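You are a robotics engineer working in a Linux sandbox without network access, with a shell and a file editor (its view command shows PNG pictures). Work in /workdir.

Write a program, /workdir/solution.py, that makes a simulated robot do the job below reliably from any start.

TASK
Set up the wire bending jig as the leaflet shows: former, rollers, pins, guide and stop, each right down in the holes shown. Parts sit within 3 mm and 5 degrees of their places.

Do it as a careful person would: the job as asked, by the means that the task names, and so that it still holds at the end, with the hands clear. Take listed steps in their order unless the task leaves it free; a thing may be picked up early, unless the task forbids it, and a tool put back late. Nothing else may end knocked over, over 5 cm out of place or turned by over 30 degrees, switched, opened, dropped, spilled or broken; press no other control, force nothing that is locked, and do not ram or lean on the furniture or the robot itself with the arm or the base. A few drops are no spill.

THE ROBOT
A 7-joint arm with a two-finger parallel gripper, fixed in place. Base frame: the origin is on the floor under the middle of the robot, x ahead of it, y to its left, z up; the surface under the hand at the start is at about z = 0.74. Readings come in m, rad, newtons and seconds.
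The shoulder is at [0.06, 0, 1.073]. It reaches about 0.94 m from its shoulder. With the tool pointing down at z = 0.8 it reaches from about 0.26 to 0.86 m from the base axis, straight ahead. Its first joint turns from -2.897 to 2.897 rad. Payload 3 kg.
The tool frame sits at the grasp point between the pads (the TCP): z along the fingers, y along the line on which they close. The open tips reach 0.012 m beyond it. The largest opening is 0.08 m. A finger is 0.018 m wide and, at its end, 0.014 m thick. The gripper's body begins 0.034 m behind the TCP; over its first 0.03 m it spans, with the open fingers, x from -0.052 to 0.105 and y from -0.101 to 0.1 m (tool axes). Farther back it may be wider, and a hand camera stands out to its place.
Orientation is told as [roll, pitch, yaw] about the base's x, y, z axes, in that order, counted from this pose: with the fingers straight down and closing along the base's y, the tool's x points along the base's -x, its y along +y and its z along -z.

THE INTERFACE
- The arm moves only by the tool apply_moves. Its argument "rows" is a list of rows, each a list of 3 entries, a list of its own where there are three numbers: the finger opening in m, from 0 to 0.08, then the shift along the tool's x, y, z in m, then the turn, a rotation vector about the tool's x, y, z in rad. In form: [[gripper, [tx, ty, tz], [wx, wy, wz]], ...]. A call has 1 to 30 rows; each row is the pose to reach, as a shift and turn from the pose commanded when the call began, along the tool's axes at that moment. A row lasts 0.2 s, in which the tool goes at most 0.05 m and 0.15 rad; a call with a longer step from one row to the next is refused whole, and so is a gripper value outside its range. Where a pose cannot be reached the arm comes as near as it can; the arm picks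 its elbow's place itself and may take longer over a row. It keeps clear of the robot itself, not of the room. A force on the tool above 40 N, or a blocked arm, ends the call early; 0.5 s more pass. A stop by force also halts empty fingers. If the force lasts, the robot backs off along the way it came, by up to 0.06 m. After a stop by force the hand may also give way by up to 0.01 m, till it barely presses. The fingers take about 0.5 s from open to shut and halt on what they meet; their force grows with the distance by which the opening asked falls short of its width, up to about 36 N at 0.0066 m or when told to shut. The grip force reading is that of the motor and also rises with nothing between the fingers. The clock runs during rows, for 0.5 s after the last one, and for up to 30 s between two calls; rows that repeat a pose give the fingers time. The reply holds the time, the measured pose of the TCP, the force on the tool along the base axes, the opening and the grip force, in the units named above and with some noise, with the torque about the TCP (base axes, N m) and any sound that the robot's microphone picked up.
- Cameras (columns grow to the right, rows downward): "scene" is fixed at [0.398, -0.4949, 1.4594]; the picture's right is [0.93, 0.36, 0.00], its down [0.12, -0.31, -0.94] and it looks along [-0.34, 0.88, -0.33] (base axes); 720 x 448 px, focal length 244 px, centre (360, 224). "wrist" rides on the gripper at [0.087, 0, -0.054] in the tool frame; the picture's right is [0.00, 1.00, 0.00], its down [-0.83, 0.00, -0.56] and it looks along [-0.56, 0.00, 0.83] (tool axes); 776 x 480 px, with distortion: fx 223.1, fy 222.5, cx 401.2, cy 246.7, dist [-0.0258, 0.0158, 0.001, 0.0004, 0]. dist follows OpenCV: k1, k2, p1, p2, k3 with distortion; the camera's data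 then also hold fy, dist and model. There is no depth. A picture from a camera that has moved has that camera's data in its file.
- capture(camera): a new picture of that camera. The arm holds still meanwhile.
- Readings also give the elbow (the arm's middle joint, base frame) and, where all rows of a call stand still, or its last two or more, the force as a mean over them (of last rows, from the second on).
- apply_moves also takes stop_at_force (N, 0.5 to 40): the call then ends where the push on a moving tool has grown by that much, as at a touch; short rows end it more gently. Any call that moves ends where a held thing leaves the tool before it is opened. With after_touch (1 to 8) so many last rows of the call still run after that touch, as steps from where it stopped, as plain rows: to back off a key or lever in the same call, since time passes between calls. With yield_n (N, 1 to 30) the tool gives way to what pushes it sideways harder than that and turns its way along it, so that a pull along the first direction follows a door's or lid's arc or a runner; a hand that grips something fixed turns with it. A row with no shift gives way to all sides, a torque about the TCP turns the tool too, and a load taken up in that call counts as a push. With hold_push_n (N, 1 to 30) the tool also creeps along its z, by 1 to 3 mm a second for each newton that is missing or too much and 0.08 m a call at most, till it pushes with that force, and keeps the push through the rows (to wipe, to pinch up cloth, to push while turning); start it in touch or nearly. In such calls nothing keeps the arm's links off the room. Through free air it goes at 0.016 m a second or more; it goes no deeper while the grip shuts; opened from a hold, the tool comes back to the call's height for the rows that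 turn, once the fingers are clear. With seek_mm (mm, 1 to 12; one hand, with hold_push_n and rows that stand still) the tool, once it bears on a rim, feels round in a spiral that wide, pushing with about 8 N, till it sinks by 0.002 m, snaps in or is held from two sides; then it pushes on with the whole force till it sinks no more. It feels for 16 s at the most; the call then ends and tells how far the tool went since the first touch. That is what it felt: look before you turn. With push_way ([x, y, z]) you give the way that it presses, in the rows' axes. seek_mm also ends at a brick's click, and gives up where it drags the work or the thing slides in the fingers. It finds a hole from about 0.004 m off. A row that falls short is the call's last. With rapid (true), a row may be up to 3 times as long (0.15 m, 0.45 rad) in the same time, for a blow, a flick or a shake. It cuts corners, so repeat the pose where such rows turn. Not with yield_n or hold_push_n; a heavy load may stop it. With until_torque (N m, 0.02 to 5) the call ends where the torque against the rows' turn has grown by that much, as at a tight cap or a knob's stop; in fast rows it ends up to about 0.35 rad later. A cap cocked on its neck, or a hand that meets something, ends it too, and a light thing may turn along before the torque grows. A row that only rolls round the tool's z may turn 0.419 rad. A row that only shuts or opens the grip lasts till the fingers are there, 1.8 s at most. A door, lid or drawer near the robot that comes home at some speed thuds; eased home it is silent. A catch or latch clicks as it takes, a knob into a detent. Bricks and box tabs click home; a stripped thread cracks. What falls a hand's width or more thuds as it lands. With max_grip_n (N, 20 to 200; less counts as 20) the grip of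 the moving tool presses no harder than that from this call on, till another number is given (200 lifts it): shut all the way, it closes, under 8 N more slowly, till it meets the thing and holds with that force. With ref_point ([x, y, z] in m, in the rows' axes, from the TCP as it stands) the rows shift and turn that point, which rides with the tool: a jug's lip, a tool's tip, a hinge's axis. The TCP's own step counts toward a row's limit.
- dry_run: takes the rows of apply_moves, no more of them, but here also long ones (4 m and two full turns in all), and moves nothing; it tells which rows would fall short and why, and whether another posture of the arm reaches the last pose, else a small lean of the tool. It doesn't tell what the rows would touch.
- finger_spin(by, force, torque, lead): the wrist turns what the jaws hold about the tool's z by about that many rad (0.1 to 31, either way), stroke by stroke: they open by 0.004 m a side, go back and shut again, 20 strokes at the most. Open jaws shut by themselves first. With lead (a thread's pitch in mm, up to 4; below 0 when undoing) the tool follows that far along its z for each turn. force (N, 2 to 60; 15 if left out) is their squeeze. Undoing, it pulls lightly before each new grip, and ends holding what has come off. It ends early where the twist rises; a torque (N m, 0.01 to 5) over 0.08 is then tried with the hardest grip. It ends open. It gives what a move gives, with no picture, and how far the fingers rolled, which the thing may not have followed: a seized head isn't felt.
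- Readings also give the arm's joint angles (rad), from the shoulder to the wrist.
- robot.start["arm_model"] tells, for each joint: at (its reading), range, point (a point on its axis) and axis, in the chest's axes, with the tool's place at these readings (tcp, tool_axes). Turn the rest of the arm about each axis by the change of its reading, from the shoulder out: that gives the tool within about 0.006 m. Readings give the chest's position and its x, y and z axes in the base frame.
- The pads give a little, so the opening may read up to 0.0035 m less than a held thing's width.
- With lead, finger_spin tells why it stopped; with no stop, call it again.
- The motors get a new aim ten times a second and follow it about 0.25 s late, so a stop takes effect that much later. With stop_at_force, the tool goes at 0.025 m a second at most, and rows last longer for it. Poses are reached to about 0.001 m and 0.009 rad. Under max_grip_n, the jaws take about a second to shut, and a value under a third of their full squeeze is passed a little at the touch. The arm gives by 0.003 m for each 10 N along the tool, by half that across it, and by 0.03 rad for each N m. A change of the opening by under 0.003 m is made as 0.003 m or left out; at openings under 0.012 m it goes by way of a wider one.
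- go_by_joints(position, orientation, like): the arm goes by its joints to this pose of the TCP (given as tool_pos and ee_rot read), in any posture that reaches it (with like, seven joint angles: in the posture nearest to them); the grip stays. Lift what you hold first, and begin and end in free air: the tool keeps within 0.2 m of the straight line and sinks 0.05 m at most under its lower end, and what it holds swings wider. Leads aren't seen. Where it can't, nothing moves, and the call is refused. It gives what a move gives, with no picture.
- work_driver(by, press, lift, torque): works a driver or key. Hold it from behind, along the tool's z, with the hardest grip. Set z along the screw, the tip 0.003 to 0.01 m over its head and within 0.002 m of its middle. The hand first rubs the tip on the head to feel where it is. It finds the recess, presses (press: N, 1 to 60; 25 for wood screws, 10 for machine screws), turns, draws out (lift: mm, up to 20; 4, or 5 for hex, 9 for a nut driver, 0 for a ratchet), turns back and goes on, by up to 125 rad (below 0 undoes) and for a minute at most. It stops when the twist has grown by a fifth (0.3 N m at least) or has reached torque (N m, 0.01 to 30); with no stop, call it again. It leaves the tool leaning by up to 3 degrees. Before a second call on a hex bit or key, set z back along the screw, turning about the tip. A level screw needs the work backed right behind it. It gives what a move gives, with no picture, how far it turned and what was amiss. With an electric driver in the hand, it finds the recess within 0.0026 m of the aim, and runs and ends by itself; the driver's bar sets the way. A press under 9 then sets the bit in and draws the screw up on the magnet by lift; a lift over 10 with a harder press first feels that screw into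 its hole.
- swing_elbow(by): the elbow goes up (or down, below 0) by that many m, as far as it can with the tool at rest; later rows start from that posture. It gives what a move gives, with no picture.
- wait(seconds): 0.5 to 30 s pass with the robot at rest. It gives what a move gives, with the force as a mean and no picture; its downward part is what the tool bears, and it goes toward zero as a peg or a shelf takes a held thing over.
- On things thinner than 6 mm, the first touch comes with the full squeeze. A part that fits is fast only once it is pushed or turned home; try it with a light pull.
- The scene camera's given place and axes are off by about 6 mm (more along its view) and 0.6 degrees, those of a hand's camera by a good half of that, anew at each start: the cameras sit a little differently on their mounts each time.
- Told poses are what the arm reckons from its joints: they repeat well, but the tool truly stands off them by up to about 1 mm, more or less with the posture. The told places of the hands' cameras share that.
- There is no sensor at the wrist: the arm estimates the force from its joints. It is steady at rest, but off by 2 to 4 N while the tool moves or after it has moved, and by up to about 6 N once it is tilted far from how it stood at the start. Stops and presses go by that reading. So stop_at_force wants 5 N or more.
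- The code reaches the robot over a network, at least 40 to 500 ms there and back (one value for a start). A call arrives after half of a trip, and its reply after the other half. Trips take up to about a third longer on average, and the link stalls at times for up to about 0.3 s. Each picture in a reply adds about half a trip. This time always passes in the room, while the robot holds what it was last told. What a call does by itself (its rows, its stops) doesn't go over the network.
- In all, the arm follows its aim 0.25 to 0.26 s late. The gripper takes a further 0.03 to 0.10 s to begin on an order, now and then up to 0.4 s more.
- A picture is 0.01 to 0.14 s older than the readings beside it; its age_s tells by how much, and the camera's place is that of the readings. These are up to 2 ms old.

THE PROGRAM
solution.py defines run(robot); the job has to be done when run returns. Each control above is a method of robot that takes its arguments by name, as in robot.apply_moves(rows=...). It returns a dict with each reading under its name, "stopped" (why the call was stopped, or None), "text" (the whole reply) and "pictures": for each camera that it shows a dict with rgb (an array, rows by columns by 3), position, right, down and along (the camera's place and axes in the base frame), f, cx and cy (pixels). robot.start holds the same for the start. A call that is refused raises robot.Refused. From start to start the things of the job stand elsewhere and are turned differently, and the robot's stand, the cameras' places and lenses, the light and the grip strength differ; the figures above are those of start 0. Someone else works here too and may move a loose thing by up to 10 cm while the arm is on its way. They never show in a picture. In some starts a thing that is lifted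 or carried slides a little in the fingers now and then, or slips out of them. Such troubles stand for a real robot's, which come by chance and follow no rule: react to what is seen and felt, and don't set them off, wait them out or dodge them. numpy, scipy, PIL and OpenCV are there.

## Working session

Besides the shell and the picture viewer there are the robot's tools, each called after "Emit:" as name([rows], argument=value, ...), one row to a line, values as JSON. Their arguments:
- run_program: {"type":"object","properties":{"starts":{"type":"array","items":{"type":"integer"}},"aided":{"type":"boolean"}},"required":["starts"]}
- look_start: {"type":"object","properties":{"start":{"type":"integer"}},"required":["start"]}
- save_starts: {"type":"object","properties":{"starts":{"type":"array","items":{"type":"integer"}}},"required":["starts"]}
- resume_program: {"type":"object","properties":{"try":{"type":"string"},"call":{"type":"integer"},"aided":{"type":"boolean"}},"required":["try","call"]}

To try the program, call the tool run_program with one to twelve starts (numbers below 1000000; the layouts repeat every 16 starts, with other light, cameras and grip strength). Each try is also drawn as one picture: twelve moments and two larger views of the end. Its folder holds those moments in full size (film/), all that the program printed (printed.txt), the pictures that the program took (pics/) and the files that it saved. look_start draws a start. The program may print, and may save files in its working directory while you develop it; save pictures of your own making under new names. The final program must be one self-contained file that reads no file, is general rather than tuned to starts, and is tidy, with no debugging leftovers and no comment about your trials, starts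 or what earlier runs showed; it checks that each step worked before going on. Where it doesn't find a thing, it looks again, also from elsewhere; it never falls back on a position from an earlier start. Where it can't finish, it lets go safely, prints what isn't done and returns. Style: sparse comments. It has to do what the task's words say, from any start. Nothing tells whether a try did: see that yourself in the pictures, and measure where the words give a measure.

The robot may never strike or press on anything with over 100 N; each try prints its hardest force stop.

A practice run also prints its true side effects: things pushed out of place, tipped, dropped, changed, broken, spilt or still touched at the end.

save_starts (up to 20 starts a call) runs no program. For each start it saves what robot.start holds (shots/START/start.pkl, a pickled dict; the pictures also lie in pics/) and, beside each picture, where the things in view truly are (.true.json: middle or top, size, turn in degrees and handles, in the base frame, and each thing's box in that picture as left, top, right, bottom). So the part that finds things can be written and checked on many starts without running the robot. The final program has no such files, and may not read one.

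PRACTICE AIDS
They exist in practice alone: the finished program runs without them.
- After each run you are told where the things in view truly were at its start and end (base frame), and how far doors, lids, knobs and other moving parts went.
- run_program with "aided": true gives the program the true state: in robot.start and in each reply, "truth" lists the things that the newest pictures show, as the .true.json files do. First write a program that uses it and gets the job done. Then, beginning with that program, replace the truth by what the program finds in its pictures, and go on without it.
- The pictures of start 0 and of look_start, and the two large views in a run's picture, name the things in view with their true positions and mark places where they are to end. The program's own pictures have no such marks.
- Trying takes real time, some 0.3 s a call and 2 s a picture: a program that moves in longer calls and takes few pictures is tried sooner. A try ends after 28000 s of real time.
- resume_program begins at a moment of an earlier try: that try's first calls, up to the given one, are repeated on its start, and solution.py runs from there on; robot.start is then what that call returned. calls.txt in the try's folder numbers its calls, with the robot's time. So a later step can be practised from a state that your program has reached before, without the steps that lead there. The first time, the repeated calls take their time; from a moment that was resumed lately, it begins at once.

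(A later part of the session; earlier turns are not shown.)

View /workdir/v/a.png

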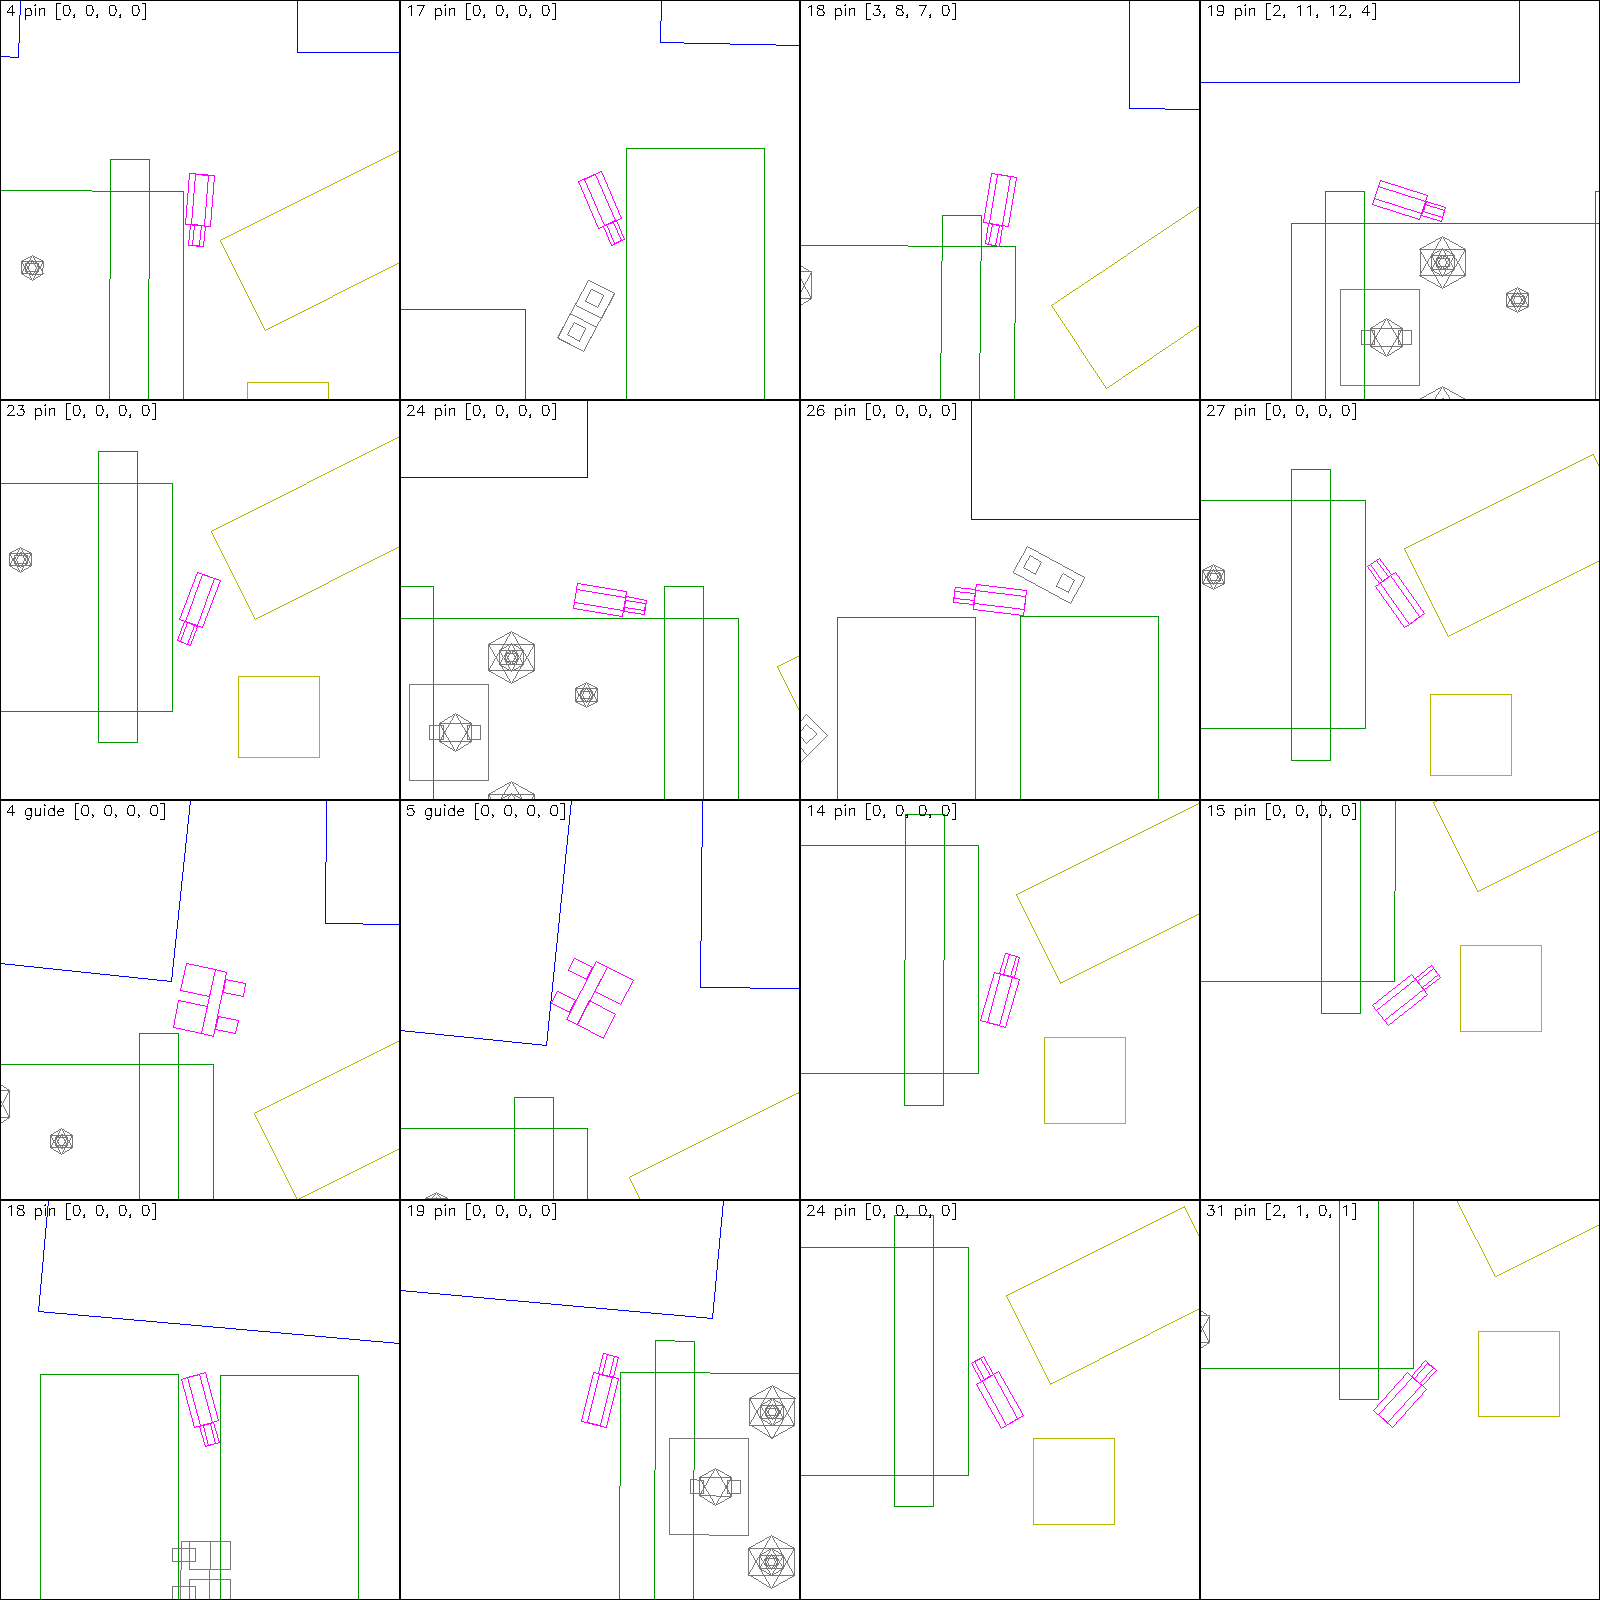

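```bash
cd /workdir && ls dev/src && wc -l dev/src/*.py && cat dev/build.sh && cat dev/src/80_job.py
```

```text
10_head.py
20_view.py
30_plate.py
40_parts.py
45_fit.py
50_scene.py
60_arm.py
70_plan.py
80_job.py
   185 dev/src/10_head.py
   142 dev/src/20_view.py
   161 dev/src/30_plate.py
    95 dev/src/40_parts.py
   279 dev/src/45_fit.py
   214 dev/src/50_scene.py
   173 dev/src/60_arm.py
   390 dev/src/70_plan.py
   433 dev/src/80_job.py
  2072 total
#!/bin/bash
# build.sh: development build (with debug); build.sh final: the clean program; build.sh FILE...: with extra files
cd /workdir
cat dev/src/*.py dev/debug.py > dev/sol.py
if [ "$1" = final ]; then cat dev/src/*.py | grep -v '#D$' > solution.py
else cat dev/sol.py "$@" > solution.py; fi


# ---------------------------------------------------------------- the job

SLOTS = [(kind, place) for kind in KINDS for place in kind.places]
CRUISE = 1.0
FINGERTIPS = 12 * MM
TOUCH = 8
PUSH = 12
TRIES = 10
SURE_FIT = 0.75
PLATE_VIEWS = [(1.5, 0.25), (0.5, -0.3), (-0.5, -0.3), (-1.5, 0.25)]
SURVEYS = [[(0.42, -0.1), (0.42, 0.2), (0.42, 0.45), (0.42, 0.7),
            (0.68, 0.72), (0.68, 0.55), (0.68, 0.35), (0.68, 0.15), (0.68, -0.1)],
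           [(0.55, -0.3), (0.36, -0.3), (0.46, 0.05), (0.4, 0.32),
            (0.34, 0.58), (0.55, 0.6), (0.55, 0.3), (0.58, 0.05)]]


def sits(kind, seat, views, blockers):
    """Whether the views show such a part right down in that seat."""
    prior = trust(kind, seat, np.eye(3), seat[:3, 3], (0.15, 0.15, 5), (0.005, 0.005, 0.01))
    T, agree = refine(kind, seat, views, blockers, (5, 3, 3), prior)
    fit = match(kind, T, views, blockers)
    aside, proud = np.linalg.norm(T[:2, 3] - seat[:2, 3]), T[2, 3] - seat[2, 3]
    dbg('sits', kind.name, 'agree %.2f fit %.2f' % (agree, fit), (T[:3, 3] - seat[:3, 3]) * 1000, 'tilt %.1f' % np.degrees(tilt_of(T)))  #D
    snap('sits', kind, T, views)  #D
    return aside < 1.8 * MM and -4 * MM < proud < 1.8 * MM and agree > 0.3 and fit > 0.6


def nearest(parts, seat):
    return min(parts, key=lambda part: np.linalg.norm(part.centre - seat[:3, 3]), default=None)


def fit_in_hand(kind, hold, view, downs):
    """The part's pose in the tool, and its fit. downs are the ways, in the tool's axes, along which it may have slid.

    One outline cannot tell depth or pitch, so these are kept as they were."""
    T, pads = view.tool @ hold, moved(view.tool, PAD_MIDDLE * UP)
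    downs = np.array(downs) * [1, 0, 1] @ view.tool[:3, :3].T
    swivel = 0.02 if kind is FORMER else 0.002
    prior = trust(kind, T, T[:3, :3], pads, (0.1, 0.1, 0.1), (0.002, 0.002, swivel), 1.5 * MM * downs)
    rated = []
    for sag in (0, 3, 6, 9, 12):
        seen, agree = refine(kind, shifted(T, sag * MM * downs.mean(0)), [view], [], (5, 3, 3), prior)
        fit = match(kind, seen, [view], [])
        rated.append((agree + 2 * fit - 25 * apart(seen, T)[0], seen, fit))
    _, seen, fit = max(rated, key=lambda entry: entry[0])
    dbg('  hand', 'score %.2f fit %.2f' % (_, fit), (seen[:3, 3] - T[:3, 3]) @ view.tool[:3, :3] * 1000, rotvec(T[:3, :3].T @ seen[:3, :3]), 'width %.1f' % (view.opening * 1000))  #D
    snap('hand', kind, seen, [view])  #D
    return inverse(view.tool) @ seen, fit


class Job:
    def __init__(self, robot):
        self.arm = Arm(robot)
        self.setbacks = Retry, robot.Refused, np.linalg.LinAlgError
        self.chance = np.random.default_rng(0)
        self.plate = self.scene = None
        self.parts = []
        self.seated = [None] * len(SLOTS)
        self.carried = self.grip = None
        self.failed_picks = []
        self.surveyed = self.inspected = False

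    @property
    def loose(self):
        return [part for part in self.parts if part not in self.seated]

    def seat(self, slot):
        return self.plate @ SLOTS[slot][1]

    def planner(self, without=None):
        return Planner(self.arm.chain, self.scene, [part for part in self.parts if part is not without], self.chance)

    def blockers(self, without):
        return self.scene.blockers + [box for part in self.parts if part is not without for box in part.boxes]

    # ---- going places

    def go(self, goal, roughly=False, **options):
        reason = self.arm.go(goal, **options)
        if reason and not (roughly and reason == FELL_SHORT):
            raise Retry(reason)

    def travel(self, goal):
        """Goes round all that is known to stand in the way."""
        arm, planner, boxes = self.arm, self.planner(self.carried), hand_boxes(self.arm.width)
        if self.carried:
            boxes = boxes + [Box(self.grip.hold @ box.frame, box.half, 8 * MM) for box in self.carried.kind.boxes]
        for _ in range(3):
            arm.raise_elbow()
            easy, posture = planner.easy_pose(arm.aim, 0.33)
            if arm.wound and planner.sweeps_clear(arm.joints, posture, boxes):
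                dbg('UNWIND', arm.joints)  #D
                arm.unwind(easy, posture)
            way = planner.route(arm.aim, arm.joints, goal, boxes)
            if way is None:
                dbg('no way', goal[:3, 3], goal[:3, 2], arm.joints)  #D
                if arm.aim[2, 3] < CRUISE:
                    arm.shift(30 * MM * UP, stop_at_force=PUSH)
                raise Retry("there is no clear way")
            way = thinned(arm.aim, way, (20 if self.carried else 35) * MM)
            for stretch in np.array_split(way, math.ceil(len(way) / 16)):
                reason = arm.follow(stretch)
                if reason:
                    break
                arm.raise_elbow()
            if reason != FELL_SHORT:
                break
        if reason:
            raise Retry(reason)

    def cruise(self, x, y):
        """Goes to a spot high over the bench, with the hand down and open."""
        arm, goal = self.arm, pose(TOOL_DOWN, [*unit(np.array([x, y])) * np.clip(math.hypot(x, y), 0.45, 0.78), CRUISE])
        below = CRUISE - arm.aim[2, 3]
        if self.scene and (below > 10 * MM or arm.wound):
            self.travel(goal)
        elif below > 10 * MM:
            self.go(shifted(arm.aim, below * UP), roughly=True)
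        self.go(goal, roughly=True, step=45 * MM, opening=WIDEST)
        arm.raise_elbow()

    # ---- looking

    def meet_plate(self):
        """Finds the plate, and learns the camera's true place and colours from it."""
        arm = self.arm
        plate = find_plate(arm.look())
        for y in (-0.1, 0.25, -0.45, 0.55):
            if plate is None:
                self.cruise(0.5, y)
                plate = find_plate(arm.look())
        if plate is None:
            raise Retry("the plate is not to be seen")
        self.cruise(*plate[:2, 3])
        views, guesses = [], []
        for yaw, pitch in PLATE_VIEWS:
            self.go(viewpoint(arm.mount.told, plate[:3, 3], 0.21, yaw, pitch, 0.35), step=40 * MM)
            views.append(arm.look())
            guess = find_plate(views[-1])
            plate = plate if guess is None else guess
            guesses.append(plate)
        dbg('found', plate[:3, 3] * 1000, [(T[:2, 3] * 1000).round().tolist() for T in guesses])  #D
        plate = calibrate(views, guesses, arm.mount, plate[2, 3], 50 * MM)
        learn_colours(views, plate, arm.mount)
        dbg('plate', plate[:3, 3] * 1000, arm.mount.error * 1000)  #D
        self.plate = calibrate(views, [plate] * len(views), arm.mount, self.feel_height(plate), 0.05 * MM)
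        dbg('plate', self.plate[:3, 3] * 1000, arm.mount.error * 1000)  #D

    def feel_height(self, plate):
        """The height of the plate's top, by a light touch of the fingertips."""
        spot = pose(TOOL_DOWN, moved(plate, [PITCH / 2, PITCH / 2, FINGERTIPS]))
        self.go(shifted(spot, 50 * MM * UP), opening=0.015)
        self.go(shifted(spot, 10 * MM * UP), step=10 * MM)
        touched = self.arm.shift(-20 * MM * UP, 1.2 * MM, stop_at_force=TOUCH)
        height = self.arm.tool[2, 3] - FINGERTIPS
        self.go(shifted(spot, 60 * MM * UP))
        if not touched or abs(height - plate[2, 3]) > 7 * MM:
            raise Retry("the plate is not where it was seen")
        return height

    def lacks(self, kind):
        return sum(part.kind is kind for part in self.parts) < len(kind.places)

    def is_new(self, found):
        distinct = all(np.linalg.norm(part.centre - found.centre) > 12 * MM for part in self.parts)
        return distinct and self.lacks(found.kind)

    def survey(self):
        """Maps the bench and finds the parts that are not yet seated, from more places if some are missing."""
        views = []
        for spots in SURVEYS:
            for x, y in spots:
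                self.cruise(x, self.plate[1, 3] + y)
                views.append(self.arm.look())
            self.scene, self.parts = Scene(self.plate, views), [part for part in self.seated if part]
            kinds = [kind for kind in KINDS if self.lacks(kind)]
            found = find_parts(self.scene, views, kinds) if kinds else []
            for part, fit in found:
                if fit > SURE_FIT and self.is_new(part):
                    self.parts.append(part)
            self.scene.find_things(self.parts)
            for part, _ in found:
                if self.is_new(part) and self.confirms(part):
                    self.parts.append(part)
                    self.scene.find_things(self.parts)
            dbg('survey', [(p.kind.name, p.centre.round(3).tolist(), round(np.degrees(tilt_of(p.T)))) for p in self.loose])  #D
            DEBUG.get('hook', lambda *a: None)(self, found)  #D
            if len(self.parts) == len(SLOTS):
                break
        self.surveyed = True

    def confirms(self, part):
        """Whether a doubtful sighting turns out to be that part when seen from near by."""
        try:
            self.measure(part, 0.7)
        except Retry:
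            return False
        return self.is_new(part)

    def look_round(self, point):
        views = []
        for tool in self.planner().viewpoints(point, self.arm.mount.told, self.arm.joints):
            self.travel(tool)
            if self.arm.opening < WIDEST:
                self.arm.grip(WIDEST)
            views.append(self.arm.look())
        if len(views) < 2:
            raise Retry("there is no room to look from")
        return views

    def measure(self, part, least_fit):
        views = self.look_round(part.centre)
        T, fit = locate(part.kind, part.centre, views, self.blockers(part), self.scene, [part.T])
        dbg('examine', part.kind.name, 'fit %.2f' % fit, T is not None and (T[:3, 3] * 1000, 'tilt %.1f' % np.degrees(tilt_of(T))))  #D
        T is None or snap('examine', part.kind, T, views)  #D
        if fit < least_fit:
            raise Retry(f"the {part.kind.name} is not where it was")
        part.T = T
        return views

    def examine(self, part):
        """Measures the part from near by, and makes sure that its neighbours are still where they were."""
        views = self.measure(part, 0.6)
        for other in self.loose:
            foreseen, found, _ = np.sum([overlap(other.kind, other.T, view, self.blockers(other)) for view in views], 0)
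            if foreseen > 300 and found < 0.4 * foreseen:
                dbg('other', other.kind.name, foreseen, found)  #D
                snap('other', other.kind, other.T, views)  #D
                raise Retry(f"a {other.kind.name} is not where it was")
        self.book(part, views)

    def book(self, part, views):
        """Notes the part as seated if it is seen to sit in a free place of its kind."""
        for slot, (kind, _) in enumerate(SLOTS):
            near = kind is part.kind and not self.seated[slot] and apart(part.T, self.seat(slot))[0] < 7 * MM
            if near and sits(kind, self.seat(slot), views, self.blockers(part)):
                part.T, self.seated[slot] = self.seat(slot), part

    def look_in_hand(self):
        kind, view = self.carried.kind, self.arm.look()
        hold, fit = fit_in_hand(kind, self.grip.hold, view, [-self.grip.tool[2, :3], -view.tool[2, :3]])
        if fit < 0.45:
            raise Retry(f"the {kind.name} is not in the fingers as it should be")
        self.grip = self.grip._replace(hold=hold, tool=view.tool)
        return view

    def inspect(self):
        """Looks the seated parts over, and counts as loose any that is not right down in its place."""
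        spots = moved(self.plate, np.array([[-50, 0, 15], [60, 0, 15]]) * MM)
        views = [view for spot in spots for view in self.look_round(spot)]
        for slot, part in enumerate(self.seated):
            if part and not sits(part.kind, self.seat(slot), views, self.blockers(part)):
                self.seated[slot] = None
        self.inspected = True

    # ---- handling

    def take(self, part, pick):
        arm, kind = self.arm, part.kind
        arm.grip(pick.opening)
        self.failed_picks.append(pick.tool)
        self.inspected = False
        self.travel(backed(pick.tool, BACK_OFF))
        view, way_out = arm.look(), arm.aim
        prior = trust(kind, part.T, np.eye(3), part.centre, (0.25, 0.25, 0.1), (0.003, 0.003, 0.005))
        T, _ = refine(kind, part.T, [view], self.blockers(part), (4, 3, 3), prior)
        fit = match(kind, T, [view], self.blockers(part))
        dbg('last look', 'agree %.2f fit %.2f' % (_, fit), (T[:3, 3] - part.T[:3, 3]) * 1000)  #D
        snap('last', kind, T, [view])  #D
        if fit < 0.5 or apart(T, part.T)[0] > 3 * MM:
            raise Retry(f"the {kind.name} is not where it was")
        tool = shifted(pick.tool, moved(T, kind.middle) - part.centre)
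        reason = arm.go(tool, 4 * MM, stop_at_force=TOUCH) or arm.trim(tool)
        hold = squared(inverse(arm.tool) @ T, pick.handle)
        reason = reason or arm.grip(0)
        dbg('closed', reason, 'width %.1f/%.1f' % (arm.width * 1000, pick.handle.width), arm.reading['grasp_force'], arm.reading['ft_force'], (arm.tool[:3, 3] - tool[:3, 3]) * 1000)  #D
        if reason or abs(arm.width / MM - pick.handle.width + 0.5) > (3 if pick.handle.axis else 10):
            arm.grip(pick.opening)
            arm.go(way_out, 8 * MM)
            raise Retry(reason or f"the fingers did not shut well on the {kind.name}")
        self.failed_picks.pop()
        self.carried, self.grip = part, pick._replace(cost=0.0, hold=hold)
        self.go(shifted(arm.aim, BACK_OFF * UP), step=5 * MM)
        self.look_in_hand()

    def insert(self, goal):
        """Lowers the pegs into their holes, feeling for them if need be. False if the part slid too far on the way."""
        arm, kind, planned = self.arm, self.carried.kind, goal @ inverse(self.grip.hold)
        self.travel(shifted(planned, (PEG_LENGTH + 45 * MM) * UP))
        self.go(shifted(planned, (PEG_LENGTH + 16 * MM) * UP), step=6 * MM)
        view = self.look_in_hand()
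        goal = kind.nearest_alike(goal, planned @ self.grip.hold)
        told = view.frame
        align(view, self.plate)
        tool = told @ inverse(view.frame) @ goal @ inverse(self.grip.hold)
        if np.greater(apart(tool, planned), (3 * MM, 0.05)).any():
            self.go(shifted(arm.aim, 25 * MM * UP), step=5 * MM)
            return False
        for height in (8 * MM, 4 * MM):
            arm.trim(shifted(tool, (PEG_LENGTH + height) * UP))
            dbg('trim', (arm.tool[:3, 3] - tool[:3, 3]) * 1000, rotvec(arm.tool[:3, :3] @ tool[:3, :3].T))  #D
        arm.shift(-(PEG_LENGTH + 12 * MM) * UP, 1.5 * MM, stop_at_force=PUSH)
        first = arm.tool[2, 3]
        dbg('insert', kind.name, (arm.reading['stopped'] or '')[:30], (arm.tool[:3, 3] - tool[:3, 3]) * 1000, arm.reading['ft_force'])  #D
        if first - tool[2, 3] > 2 * MM:
            arm.follow([arm.aim] * 4, hold_push_n=PUSH, seek_mm=4, push_way=(-UP @ arm.aim[:3, :3]).tolist())
            dbg('SEEK', (arm.tool[:3, 3] - tool[:3, 3]) * 1000, arm.reading['ft_force'], arm.reading['stopped'])  #D
        if arm.tool[2, 3] > max(tool[2, 3] + 6 * MM, first - 4 * MM):
            self.go(shifted(arm.aim, 25 * MM * UP), roughly=True, step=5 * MM)
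            self.look_in_hand()
            raise Retry(f"the {kind.name} does not go into its holes")
        return True

    def lay_down(self, goal):
        """Lowers the part till it bears. A stop well above the bench counts only if it comes again."""
        arm, tool = self.arm, goal @ inverse(self.grip.hold)
        self.travel(shifted(tool, BACK_OFF * UP))
        for force in (6, TOUCH, PUSH):
            arm.go(shifted(tool, -3 * MM * UP), 2.5 * MM, stop_at_force=force)
            dbg('laid', (self.arm.tool[:3, 3] - tool[:3, 3]) * 1000, self.arm.reading['ft_force'])  #D
            if arm.tool[2, 3] < tool[2, 3] + 4 * MM:
                break
        return True

    def release(self):
        arm = self.arm
        self.carried.T = arm.tool @ self.grip.hold
        self.carried = None
        arm.grip(arm.width + RELEASE_PLAY)
        self.go(backed(arm.aim, BACK_OFF), roughly=True, step=8 * MM)

    def deliver(self, way, seat):
        """Sets the part down as planned, or elsewhere if that no longer suits the way it lies in the fingers."""
        kind, planner = self.carried.kind, self.planner(self.carried)
        for _ in range(3):
            goal = kind.nearest_alike(way.goal, way.goal @ inverse(way.pick.hold) @ self.grip.hold)
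            tool, opening = goal @ inverse(self.grip.hold), self.arm.width + RELEASE_PLAY
            if np.isinf(planner.rate(tool[None], np.array([opening]), 2.5 * MM)[0]):
                way = planner.transfer(kind, [self.grip], seat)
                dbg('replan', way and (way.cost, way.goal[:3, 3]))  #D
                if not way:
                    break
                goal = way.goal
            if self.insert(goal) if way.seats else self.lay_down(goal):
                return self.release()
        raise Retry(f"the {kind.name} does not go into its place")

    def advance(self, slot, tries):
        """Brings a part into that place or a step nearer to it, or clears away one that lies in the way."""
        kind, seat = SLOTS[slot][0], self.seat(slot)
        part = nearest([part for part in self.loose if part.kind is kind], seat)
        if not part:
            raise Retry(f"no {kind.name} is to be seen")
        if not self.planner(part).has_room(kind, seat):
            part = nearest([other for other in self.loose if other is not part], seat)
            if not part or apart(part.T, seat)[0] > 0.1:
                raise Retry(f"there is no room for the {kind.name}")
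            kind, seat = part.kind, None
        self.examine(part)
        if part in self.seated:
            return
        planner = self.planner(part)
        for source, aim in ((planner.picks, seat), *[(planner.askew_picks, seat)] * 2, (planner.pinches, None)):
            picks = [pick for pick in source(kind, part.T)
                     if all(np.greater(apart(pick.tool, tool), (5 * MM, 0.2)).any() for tool in self.failed_picks)]
            way = planner.transfer(kind, picks, aim, tries * REGRIP_COST)
            if way:
                dbg('PLAN', kind.name, source.__name__, 'cost %.2f' % way.cost, tuple(way.pick.handle), 'z', way.pick.tool[:3, 2], 'goal', way.goal[:3, 3], 'tilt %.0f' % np.degrees(tilt_of(way.goal)), way.seats, 'z', (way.goal @ inverse(way.pick.hold))[:3, 2])  #D
                self.take(part, way.pick)
                self.deliver(way, aim)
                return self.book(part, [self.arm.look()])
        self.failed_picks = []
        raise Retry(f"the {kind.name} could not be gripped where it lay")

    def empty_hand(self):
        """Leaves a part that is still held on the open bench, or failing that on what is under it."""
        arm = self.arm
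        if self.carried and arm.width < 8 * MM:
            self.carried = None
            arm.shift(30 * MM * UP)
        if self.carried:
            way = self.planner(self.carried).transfer(self.carried.kind, [self.grip], None)
            try:
                if not way:
                    raise Retry("there is no room on the bench")
                self.lay_down(way.goal)
            except Retry:
                arm.shift((self.scene.level - arm.aim[2, 3]) * UP, 2.5 * MM, stop_at_force=6)
            self.release()

    def attempt(self, step, done):
        """Takes the step till it is done, with a new look at the bench after each setback."""
        for tries in range(1, TRIES + 1):
            if done():
                break
            if self.arm.reading['t'] > DEBUG.get('limit', 2400): return  #D
            try:
                self.empty_hand()
                if self.plate is not None and not self.surveyed:
                    self.survey()
                step(tries)
            except self.setbacks as trouble:
                print(f"Looking again: {str(trouble)[:70]}")
                dbg('RETRY', trouble)  #D
                self.surveyed = False

    def work(self):
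        self.attempt(lambda _: self.meet_plate(), lambda: self.plate is not None)
        for _ in range(0 if self.plate is None else 3):
            for slot in range(len(SLOTS)):
                self.attempt(functools.partial(self.advance, slot), lambda: self.seated[slot])
            self.attempt(lambda _: self.inspect(), lambda: self.inspected)

    def finish(self):
        """Leaves the hand empty and clear of everything, and tells what is not done."""
        try:
            self.empty_hand()
            self.cruise(0.45, self.arm.aim[1, 3])
        except self.setbacks as trouble:
            print(f"Could not park the arm: {trouble}")
        missing = [kind.name for (kind, _), part in zip(SLOTS, self.seated) if not part]
        print(f"Not done: {', '.join(missing)}" if missing else "The jig is set up.")


def run(robot):
    job = Job(robot)
    DEBUG['job'] = job  #D
    try:
        job.work()
    finally:
        job.finish()
```

```bash
cd /workdir && cat dev/src/70_plan.py
```

```text
# ---------------------------------------------------------------- planning grips and ways

BACK_OFF = 40 * MM
PAD_MIDDLE = 3 * MM
PICK_PLAY = 12 * MM
RELEASE_PLAY = 8 * MM
REGRIP_COST = 1.2
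EASY_SWING = 0.6

# Where the pads take a part (mm): x, height, the height they must stay above, the axis they shut along, width.
# Those with no such floor are for a part that lies with its pegs up.
Handle = collections.namedtuple("Handle", "x height floor axis width cost")
BLOCK_HANDLES = [Handle(0, 18, 0, "y", 19.2, 0), Handle(0, 18, 0, "x", 43.4, 0.05), Handle(0, 24, 0, "x", 43.4, 0.2),
                 Handle(12.5, 18, 0, "y", 19.2, 0.4), Handle(-12.5, 18, 0, "y", 19.2, 0.4),
                 Handle(0, 10, None, "x", 43.4, 0.3), Handle(0, 10, None, "y", 19.2, 0.3),
                 Handle(12.5, 7, -14, "z", 42.3, 1), Handle(-12.5, 7, -14, "z", 42.3, 1)]
HANDLES = {FORMER: [Handle(0, 24, 12.6, "round", 21.6, 0), Handle(5, 8, 0, "y", 64.6, 0.5),
                    Handle(-4.3, 8, 0, "x", 52.3, 0.8), Handle(5, 5, None, "y", 64.6, 0.5),
                    Handle(-4.3, 5, None, "x", 52.3, 0.8)],
           ROLLER: [Handle(0, 10, 0, "round", 30.6, 0), Handle(0, 25, 14.4, "round", 15.7, 0.1),
                    Handle(0, 7, None, "round", 30.6, 0.3), Handle(0, 10.4, -14, "z", 47.7, 1)],
           PIN: [Handle(0, 17, 0, "round", 14.6, 0), Handle(0, 25, 0, "round", 14.6, 0.1),
                 Handle(0, 10, None, "round", 14.6, 0.3), Handle(0, 10, -14, "z", 47.8, 1)],
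           GUIDE: BLOCK_HANDLES, STOP: BLOCK_HANDLES}
SEAT = box_mm([-300, -300, -200], [300, 300, -0.5], 0)

# How a part may be left on the bench when it cannot go into holes at once, the best first: degrees about its x and y.
BLOCK_RESTS = [(0, 0), (90, 0), (0, 90), (70, 0), (110, 0), (0, 105)]
RESTS = {FORMER: [(0, 0), (25, 0), (-25, 0), (55, 0), (-55, 0), (0, -45), (0, 90), (90, 0), (-90, 0), (0, -90)],
         ROLLER: [(0, 0), (0, 90), (0, 110)], PIN: [(0, 0), (0, 90), (0, 65), (0, 115)],
         GUIDE: BLOCK_RESTS, STOP: BLOCK_RESTS}


def backed(tools, distance):
    return tools @ pose(None, [0, 0, -distance])


def hand_boxes(opening):
    return finger_boxes(min(opening, WIDEST)) + HAND_BODY


def handle_turns(kind, handle):
    """The turns that bring the y axis onto the lines along which the fingers may shut."""
    if handle.axis == "z":
        return [rot_z(math.pi / 2) @ rot_x(sign * math.pi / 2) for sign in (1, -1)]
    angles = {"round": range(0, 360, 15), "y": (0, 180), "x": (90, 270)}[handle.axis]
    return [rot_z(math.radians(angle)) for angle in (angles if kind.symmetry == "none" else angles[:1])]


@functools.lru_cache(None)
def grips_of(kind):
    """Poses of the tool in the part's frame, their handles and their costs."""
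    frames, handles, costs = [], [], []
    for handle in HANDLES[kind]:
        some = []
        pitches = range(100, 261, 10) if handle.floor is None else range(-90, 91, 5)
        for turn, pitch in itertools.product(handle_turns(kind, handle), np.radians(pitches)):
            side = math.sin(pitch)
            corner = 9 * (abs(math.cos(pitch)) + abs(side))
            height = handle.height if handle.floor is None else max(handle.height, handle.floor + 2.5 + corner)
            middle = pose(turn, [handle.x * MM, 0, height * MM])
            for overhang, extra in ((corner, 0), (7.5, 0.15), (5, 0.35))[:3 if abs(side) > 0.3 else 1]:
                pads = pose(rot_y(pitch) @ TOOL_DOWN, [np.sign(side) * (corner - overhang) * MM, 0, 0])
                some.append((middle @ backed(pads, PAD_MIDDLE), handle.cost + extra))
        room = slack([frame for frame, _ in some], hand_boxes((handle.width + 10) * MM), kind.boxes)
        for frame, cost in itertools.compress(some, room > 0):
            frames.append(frame)
            handles.append(handle)
            costs.append(cost)
    return np.array(frames), handles, np.array(costs)


def squared(hold, handle):
    """The part's pose in the tool after the shutting fingers have turned and centred it."""
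    if handle.axis is None:
        return hold
    closing = hold[1, :3]
    normal = unit(closing * [1, 1, 0]) if handle.axis == "round" else np.eye(3)["xyz".index(handle.axis)]
    turn = hold[:3, :3] @ turn_onto(normal * np.sign(normal @ closing), closing)
    pads = moved(inverse(hold), PAD_MIDDLE * UP)
    middle = pads - normal * (normal @ (pads - np.array([handle.x, 0, handle.height]) * MM))
    return pose(turn, moved(hold, middle) * [1, 0, 1] - turn @ middle)


def twisted(kind, T, pick, change):
    """The pick with the tool's pose changed, or None if the fingers would not then shut well on the part."""
    tool, handle = pick.tool @ pose(change[:3, :3]), pick.handle
    x, y, z = moved(inverse(tool) @ T, kind.skin).T
    y = y[(np.abs(x) < 10 * MM) & (z < 13 * MM)]
    if not len(y) or np.ptp(y) > min((handle.width + 20) * MM, WIDEST - PICK_PLAY):
        return None
    tool = tool @ pose(None, [0, (y.min() + y.max()) / 2, 0])
    hold = squared(inverse(tool) @ T, handle)
    askew = apart(hold, inverse(tool) @ T)[1]
    pads = moved(inverse(hold), PAD_MIDDLE * UP) / MM
    cost = handle.cost + 4 * askew ** 2 + 0.006 * ((abs(pads[0]) - abs(handle.x)) ** 2 + pads[1] ** 2)
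    return Pick(cost, tool, 2 * round((np.ptp(y) + PICK_PLAY) / 2, 3), hold, handle) if askew < 0.5 else None


def pinched(kind, T, pick, change):
    """A pinch of any two opposite spots with the tool's pose changed, or None if it would not hold."""
    tool = pick.tool @ change
    points = moved(inverse(tool) @ T, kind.skin) - PAD_MIDDLE * UP
    points = points[(np.abs(points[:, ::2]) < 10 * MM).all(1)]
    if not len(points):
        return None
    sides = np.array([points[:, 1].min(), points[:, 1].max()])
    touches = np.array([points[np.abs(points[:, 1] - side) < MM, ::2].mean(0) for side in sides])
    width, off_pad = 2 * round(np.ptp(sides) / 2, 3), np.abs(touches).max()
    skew = np.linalg.norm(touches[0] - touches[1]) / max(width, MM)
    if off_pad > 7 * MM or skew > 0.35 or not 2 * PEG_RADIUS - MM < width <= WIDEST - RELEASE_PLAY:
        return None
    tool = tool @ pose(None, [0, sides.mean(), 0])
    hold = inverse(tool) @ T
    cost = 30 * np.linalg.norm(moved(hold, kind.middle)[::2]) + 50 * off_pad + skew
    return Pick(cost, tool, width + RELEASE_PLAY, hold, Handle(0, 0, 0, None, width / MM, 0))


def viewpoint(camera, target, distance, yaw, pitch, up):
    """The tool's pose that puts the target that far from the camera, up rad above the picture's middle."""
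    turn = rot_z(yaw) @ rot_y(pitch) @ TOOL_DOWN
    return pose(turn, target - turn @ (camera[:3, 3] + distance * rot_y(up) @ camera[:3, 2]))


def lean_cost(ups):
    """ups are the upward direction in the axes of each tool pose."""
    lean, slope = np.arccos(np.clip(-ups[..., 2], -1, 1)), np.abs(ups[..., 1])
    return np.where((lean < 1.4) & (slope < 0.55), 0.5 * lean ** 2 + 0.1 * lean + 2 * slope, np.inf)


# A way to take a part, and one to leave it: its pose then, and whether that is in holes.
Pick = collections.namedtuple("Pick", "cost tool opening hold handle")
Transfer = collections.namedtuple("Transfer", "cost pick goal seats")


class Planner:
    def __init__(self, chain, scene, others, chance):
        self.chain, self.scene, self.others, self.chance = chain, scene, others, chance
        self.obstacles = ([scene.bench, scene.wall] + scene.blockers + scene.trays + scene.things
                          + [box for part in others for box in part.boxes])

    def postures(self, tools, seed=None, overlap=0.0):
        """The postures for the poses and what they cost: infinite where out of reach or not clear."""
        joints, reached = self.chain.solve(tools, seed)
        room = slack(self.chain.wrists(joints), FOREARM, self.obstacles)
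        swing = np.abs(joints[:, 2])
        cost = (0.3 * (1 - room / AMPLE) ** 2 + 0.3 * swing + 2 * ramp(swing, EASY_SWING, 1.2)
                + 0.8 * ramp(joints[:, 3], 0.95, 0.5) + 0.6 * ramp(joints[:, 5], 0.25, 0) + 0.03 * np.abs(joints[:, 6]))
        return joints, np.where(reached & (room >= -overlap), cost, np.inf)

    def rate(self, tools, openings, overlap=0.0):
        """What it costs to come to these poses and to leave them along the fingers."""
        cost = lean_cost(tools[:, 2])
        for opening in np.unique(openings):
            k = np.flatnonzero((openings == opening) & np.isfinite(cost))
            for distance, weight in ((0, 0.3), (BACK_OFF / 2, 0.3), (BACK_OFF, 0.1)):
                room = slack(backed(tools[k], distance), hand_boxes(opening), self.obstacles)
                cost[k] += np.where(room >= -overlap, weight * (1 - room / AMPLE) ** 2, np.inf)
                k = k[room >= -overlap]
        k = np.flatnonzero(np.isfinite(cost))
        if len(k):
            joints, posture = self.postures(tools[k], overlap=overlap)
            cost[k] += posture
            for near in (backed(tools[k], BACK_OFF), pose(None, BACK_OFF * UP) @ tools[k]):
                cost[k[~self.chain.solve(near, joints, 12)[1]]] = np.inf
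        return cost

    def cheapest(self, kind, places, picks, seats, extra=0.0, limit=np.inf):
        """The best transfer by one of the picks to one of the places, if there is one that costs less than limit."""
        if not (len(places) and picks):
            return None
        goals = np.array([kind.alike(place) for place in places]).reshape(-1, 4, 4)
        frames = np.array([inverse(pick.hold) for pick in picks])
        costs = np.array([pick.cost + extra for pick in picks])
        openings = np.array([pick.handle.width * MM + RELEASE_PLAY for pick in picks])
        bounds = lean_cost(goals[:, 2, :3] @ frames[:, :3, :3]).T + costs
        order, best = np.argsort(bounds, axis=None)[:np.isfinite(bounds).sum()], None
        for first in range(0, len(order), 400):
            goal, grip = np.unravel_index(order[first:first + 400], bounds.shape)
            if bounds[goal[0], grip[0]] >= limit:
                break
            rated = self.rate(goals[goal] @ frames[grip], openings[grip]) + costs[grip]
            k = rated.argmin()
            if rated[k] < limit:
                limit, best = rated[k], Transfer(rated[k], picks[grip[k]], goals[goal[k]], seats)
        return best

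    def vacant(self, kind, goals, spare):
        boxes = [box for part in self.others for box in part.boxes] + self.scene.things + self.scene.leaflets
        return np.array(goals)[slack(goals, kind.boxes, boxes) > spare]

    def spare_holes(self, kind):
        """Free seats along the plate's rim, where a part can be stood up and taken anew."""
        goals = []
        for hole, turn in itertools.product(HOLES, range(0, 360, 360 if kind.symmetry == "round" else 90)):
            T = pose(rot_z(math.radians(turn)), hole) @ pose(None, -kind.pegs[0])
            pegs = moved(T, kind.pegs)
            on_plate = (np.abs(pegs[:, :2]) < [4.5 * PITCH, 2.5 * PITCH]).all()
            if on_plate and (np.abs(T[:2, 3]) > [3.2 * PITCH, 1.2 * PITCH]).any():
                goals.append(self.scene.plate @ T)
        return self.vacant(kind, goals, 3 * MM)

    def spare_bench(self, kind, rest):
        """Poses on the open bench with the part tilted as rest."""
        grid = self.scene.grid
        free = self.scene.bare.copy()
        for part in self.others:
            free &= np.linalg.norm(grid - part.centre, axis=-1) > part.kind.radius
        room = np.minimum(ndimage.distance_transform_edt(np.pad(free, 1))[1:-1, 1:-1] * CELL, 0.11)
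        worth = room - 0.2 * np.abs(np.hypot(grid[..., 0], grid[..., 1]) - 0.55)
        worth -= 0.05 * np.linalg.norm(grid - self.scene.plate[:3, 3] - [0, 0.15, 0], axis=-1)
        goals = []
        for _ in range(3):
            spot = grid.reshape(-1, 3)[worth.argmax()]
            worth[np.linalg.norm(grid - spot, axis=-1) < 0.1] = -1
            for turn in range(0, 360, 360 if kind.symmetry == "round" and rest[2, 2] > 0.99 else 30):
                R = rot_z(math.radians(turn)) @ rest
                place = spot - R @ kind.middle
                goals.append(pose(R, [*place[:2], self.scene.level - (kind.corners @ R.T)[:, 2].min()]))
        return self.vacant(kind, goals, 0.9 * AMPLE)

    def picks(self, kind, T):
        """The grips that lie square on the part and can be reached."""
        frames, handles, costs = grips_of(kind)
        widths = np.array([handle.width for handle in handles]) * MM
        if kind.symmetry == "round":
            T = pose(rot_z(math.atan2(T[1, 2], T[0, 2])) @ rot_y(tilt_of(T)), T[:3, 3])
        poses = np.array(kind.alike(T))
        rated = np.full((len(poses), len(frames)), np.inf)
        openings = np.zeros_like(rated)
        for play, extra in ((PICK_PLAY, 0), (7 * MM, 0.6)):
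            which, grip = np.nonzero(np.isinf(rated))
            openings[which, grip] = widths[grip] + play
            rated[which, grip] = self.rate(poses[which] @ frames[grip], openings[which, grip]) + costs[grip] + extra
        return [Pick(rated[which, k], poses[which] @ frames[k], openings[which, k], inverse(frames[k]), handles[k])
                for k, which in enumerate(rated.argmin(0)) if np.isfinite(rated[which, k])]

    def has_room(self, kind, seat):
        """Whether the part fits into the seat, with the fingers on it."""
        return bool(len(self.vacant(kind, [seat], -3 * MM)) and self.picks(kind, seat))

    def ranked(self, kind, T, picks, overlap=0.0):
        """Those picks that can be reached without touching the part at T, the cheapest first."""
        rated = self.rate(np.reshape([pick.tool for pick in picks], (-1, 4, 4)),
                          np.array([pick.opening for pick in picks]), overlap) + [pick.cost for pick in picks]
        for k in np.argsort(rated)[:np.isfinite(rated).sum()]:
            if slack(inverse(T) @ picks[k].tool, hand_boxes(picks[k].opening), kind.boxes)[0] > 0:
                yield picks[k]._replace(cost=rated[k])

    def bred(self, kind, T, pool, vary, suits):
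        """Varies the picks at random and keeps the best, with less overlap allowed in each round."""
        for spread, overlap in ((0.25, 30 * MM), (0.15, 15 * MM), (0.1, 6 * MM), (0.06, 2 * MM), (0.03, 0)):
            changes = self.chance.normal(0, spread, (2500, 6))
            brood = [vary(kind, T, pool[self.chance.integers(len(pool))], pose(turn, 20 * MM * shift))
                     for turn, shift in zip(rot(changes[:, :3]), changes[:, 3:])]
            ranked = self.ranked(kind, T, [pick for pick in brood if pick], overlap)
            pool = list(itertools.islice(filter(suits, ranked), 40))
            if not pool:
                break
        return pool

    def askew_picks(self, kind, T):
        """For a part in a tight place: grips that lie not quite square on its handles."""
        def seatable(pick):
            hand = hand_boxes(pick.handle.width * MM + RELEASE_PLAY)
            return slack(inverse(pick.hold), hand, kind.boxes + [SEAT])[0] > 0

        pool = [Pick(cost, alike @ frame, 0, inverse(frame), handle)
                for alike in kind.alike(T) for frame, handle, cost in zip(*grips_of(kind))]
        return self.bred(kind, T, pool, twisted, seatable)

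    def pinches(self, kind, T):
        """For a part that no handle can be got at: any hold that will do to lift it out to the open bench."""
        angles = self.chance.uniform([-0.3, -1.0, -math.pi], [0.3, 1.0, math.pi], (10000, 3))
        turns = Rotation.from_euler("xyz", angles).as_matrix() @ TOOL_DOWN
        spots = self.chance.choice(moved(T, kind.skin), len(turns))
        pool = [pinched(kind, T, Pick(0, pose(turn, spot), 0, None, None), np.eye(4)) for turn, spot in zip(turns, spots)]
        return self.bred(kind, T, [pick for pick in pool if pick], pinched, bool)

    def stages(self, kind, seat, lying):
        """Where a part may be left, the best first: further grips, whether in holes, and the places."""
        if seat is not None:
            yield 0, True, self.vacant(kind, [seat], -3 * MM)
            yield 1, True, self.spare_holes(kind)
        for k, rest in enumerate(RESTS[kind]):
            yield 3.5 + 0.3 * k if k else 1.7, False, self.spare_bench(kind, rot(np.radians([*rest, 0])))
        yield 7, False, self.spare_bench(kind, lying[:3, :3])

    def regrips_from(self, kind, T, stages):
        """The grips still needed by way of the first of these stages that can be reached from T."""
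        if not stages:
            return 0
        picks = self.picks(kind, T)
        return next((1 + regrips for regrips, places in stages if self.cheapest(kind, places, picks, True)), np.inf)

    def transfer(self, kind, picks, seat, regrip_cost=REGRIP_COST):
        """The best way to the seat, or to a place from which the part can be brought nearer to it; else None."""
        best, least, better = None, np.inf, []
        for regrips, seats, places in self.stages(kind, seat, picks[0].tool @ picks[0].hold) if picks else []:
            if regrips * regrip_cost + min(pick.cost for pick in picks) >= least:
                break
            left = places
            for _ in range(6):
                way = self.cheapest(kind, left, picks, seats, regrips * regrip_cost, least)
                detour = max(self.regrips_from(kind, way.goal, better) - regrips, 0) * regrip_cost if way else 0
                if way and way.cost + detour < least:
                    best, least = way, way.cost + detour
                if not detour:
                    break
                left = [place for place in left if max(apart(kind.nearest_alike(place, way.goal), way.goal)) > MM]
            better.append((regrips, places))
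        return best

    def viewpoints(self, point, camera, joints, count=3):
        """Clear poses from which the camera sees that point near by and from different sides."""
        radial = math.atan2(point[1], point[0]) + self.chance.uniform(-0.17, 0.17)
        choices = itertools.product((0.15, 0.2, 0.26), np.radians(np.arange(-120, 121, 20)), (0.25, 0, -0.3, -0.6))
        tools = np.array([viewpoint(camera, point, away, radial + yaw, pitch, 0.15) for away, yaw, pitch in choices])
        tools = tools[slack(tools, hand_boxes(WIDEST), self.obstacles) >= AMPLE]
        postures, cost = self.postures(tools)
        cost += np.where(np.abs(postures[:, 2]) < EASY_SWING, lean_cost(tools[:, 2]), np.inf)
        eyes = (tools @ camera)[:, :3, 3]
        around = point + 12 * MM * np.vstack([np.eye(3), -np.eye(3)])
        hiding = [box for box in self.obstacles if not box.holds(point, 2 * MM)]
        seen = np.array([1 - np.any([box.cuts(eye, around) for box in hiding], 0).mean() for eye in eyes])
        worth = (seen + 0.1) / np.linalg.norm(eyes - point, axis=1) ** 1.5 / (1 + cost)
        ways, chosen = unit(eyes - point), []
        novelty = np.full(len(tools), 0.6)
        for _ in range(min(count, np.count_nonzero(worth))):
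            chosen.append((worth * novelty).argmax())
            novelty = np.minimum(novelty, np.linalg.norm(ways - ways[chosen[-1]], axis=1))
        return tools[list(min(itertools.permutations(chosen),
                              key=lambda order: np.abs(np.diff([joints, *postures[list(order)]], axis=0)).sum()))]

    def easy_pose(self, near, rise):
        """A pose over the bench that the arm reaches with ease, and its posture."""
        turn = rot_z(math.atan2(near[1, 3], near[0, 3]))
        easy = pose(turn @ TOOL_DOWN, turn @ [0.58, 0, self.scene.level + rise])
        return easy, self.chain.solve(easy)[0][0]

    def sweeps_clear(self, joints, posture, boxes):
        """Whether there is room for turning the joints evenly to that posture, even if the hand sags."""
        sweep, sag = np.linspace(joints, posture, 40), pose(None, -50 * MM * UP)
        return (slack(sag @ self.chain.forward(sweep)[0], boxes, self.obstacles).min() > 0
                and slack(sag @ self.chain.wrists(sweep), FOREARM, self.obstacles).min() > 0)

    def route(self, start, joints, goal, boxes):
        """A clear way from start to goal, if need be through an easy pose over one of them; else None."""
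        way = self.leg(start, joints, goal, boxes)
        for rise, end in itertools.product((0.18, 0.3), (start, goal)) if way is None else []:
            easy, posture = self.easy_pose(end, rise)
            there = self.leg(start, joints, easy, boxes)
            onward = there and self.leg(easy, posture, goal, boxes)
            if onward:
                return there + onward
        return way

    def leg(self, start, joints, goal, boxes):
        """Poses from start to goal along which the boxes on the tool, and the forearm, keep clear."""
        ends = np.array([joints, self.chain.solve(goal, rounds=80)[0][0]])
        need = min(0.7 * AMPLE, *slack([start, goal], boxes, self.obstacles)) - 0.5 * MM
        a, b = start[:3, 3], goal[:3, 3]
        ways = [([a, b], 0)]
        for rise, retreat in itertools.product((0, 0.04, 0.09, 0.16, 0.24), (0, 0.06, 0.14, 0.24)):
            height = max(a[2], b[2]) + rise
            vias = [np.append(end - unit(end) * np.clip(np.linalg.norm(end) - 0.45, 0, retreat), height)
                    for end in (a[:2], b[:2])]
            ways.append(([a, *vias, b], 1))
        best, most = None, -np.inf
        for corners, turning in sorted(ways, key=lambda way: np.linalg.norm(np.diff(way[0], axis=0), axis=1).sum()):
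            places, shares_turned = [a], [0.0]
            for k, (here, there) in enumerate(zip(corners, corners[1:])):
                turns = np.abs(ends[1] - ends[0]).max() + apart(start, goal)[1] if k == turning else 0
                steps = math.ceil(max(np.linalg.norm(there - here) / (15 * MM), turns / 0.09, 1))
                places += list(np.linspace(here, there, steps + 1)[1:])
                shares_turned += list(np.linspace(k > turning, k >= turning, steps + 1)[1:])
            share = np.array(shares_turned)[:, None]
            seeds = ends[0] + share * (ends[1] - ends[0])
            tools = self.chain.forward(seeds)[0]
            errors = [rotvec(T[:3, :3] @ tool[:3, :3].T) for T, tool in ((start, tools[0]), (goal, tools[-1]))]
            tools[:, :3, :3] = rot((1 - share) * errors[0] + share * errors[1]) @ tools[:, :3, :3]
            tools[:, :3, 3] = places
            room = slack(tools, boxes, self.obstacles).min()
            if room > most and np.isfinite(self.postures(tools[2:], seeds[2:])[1]).all():
                best, most = list(tools[1:]), room
                if room >= need:
                    break
        return best if most >= min(need, 0) else None
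```

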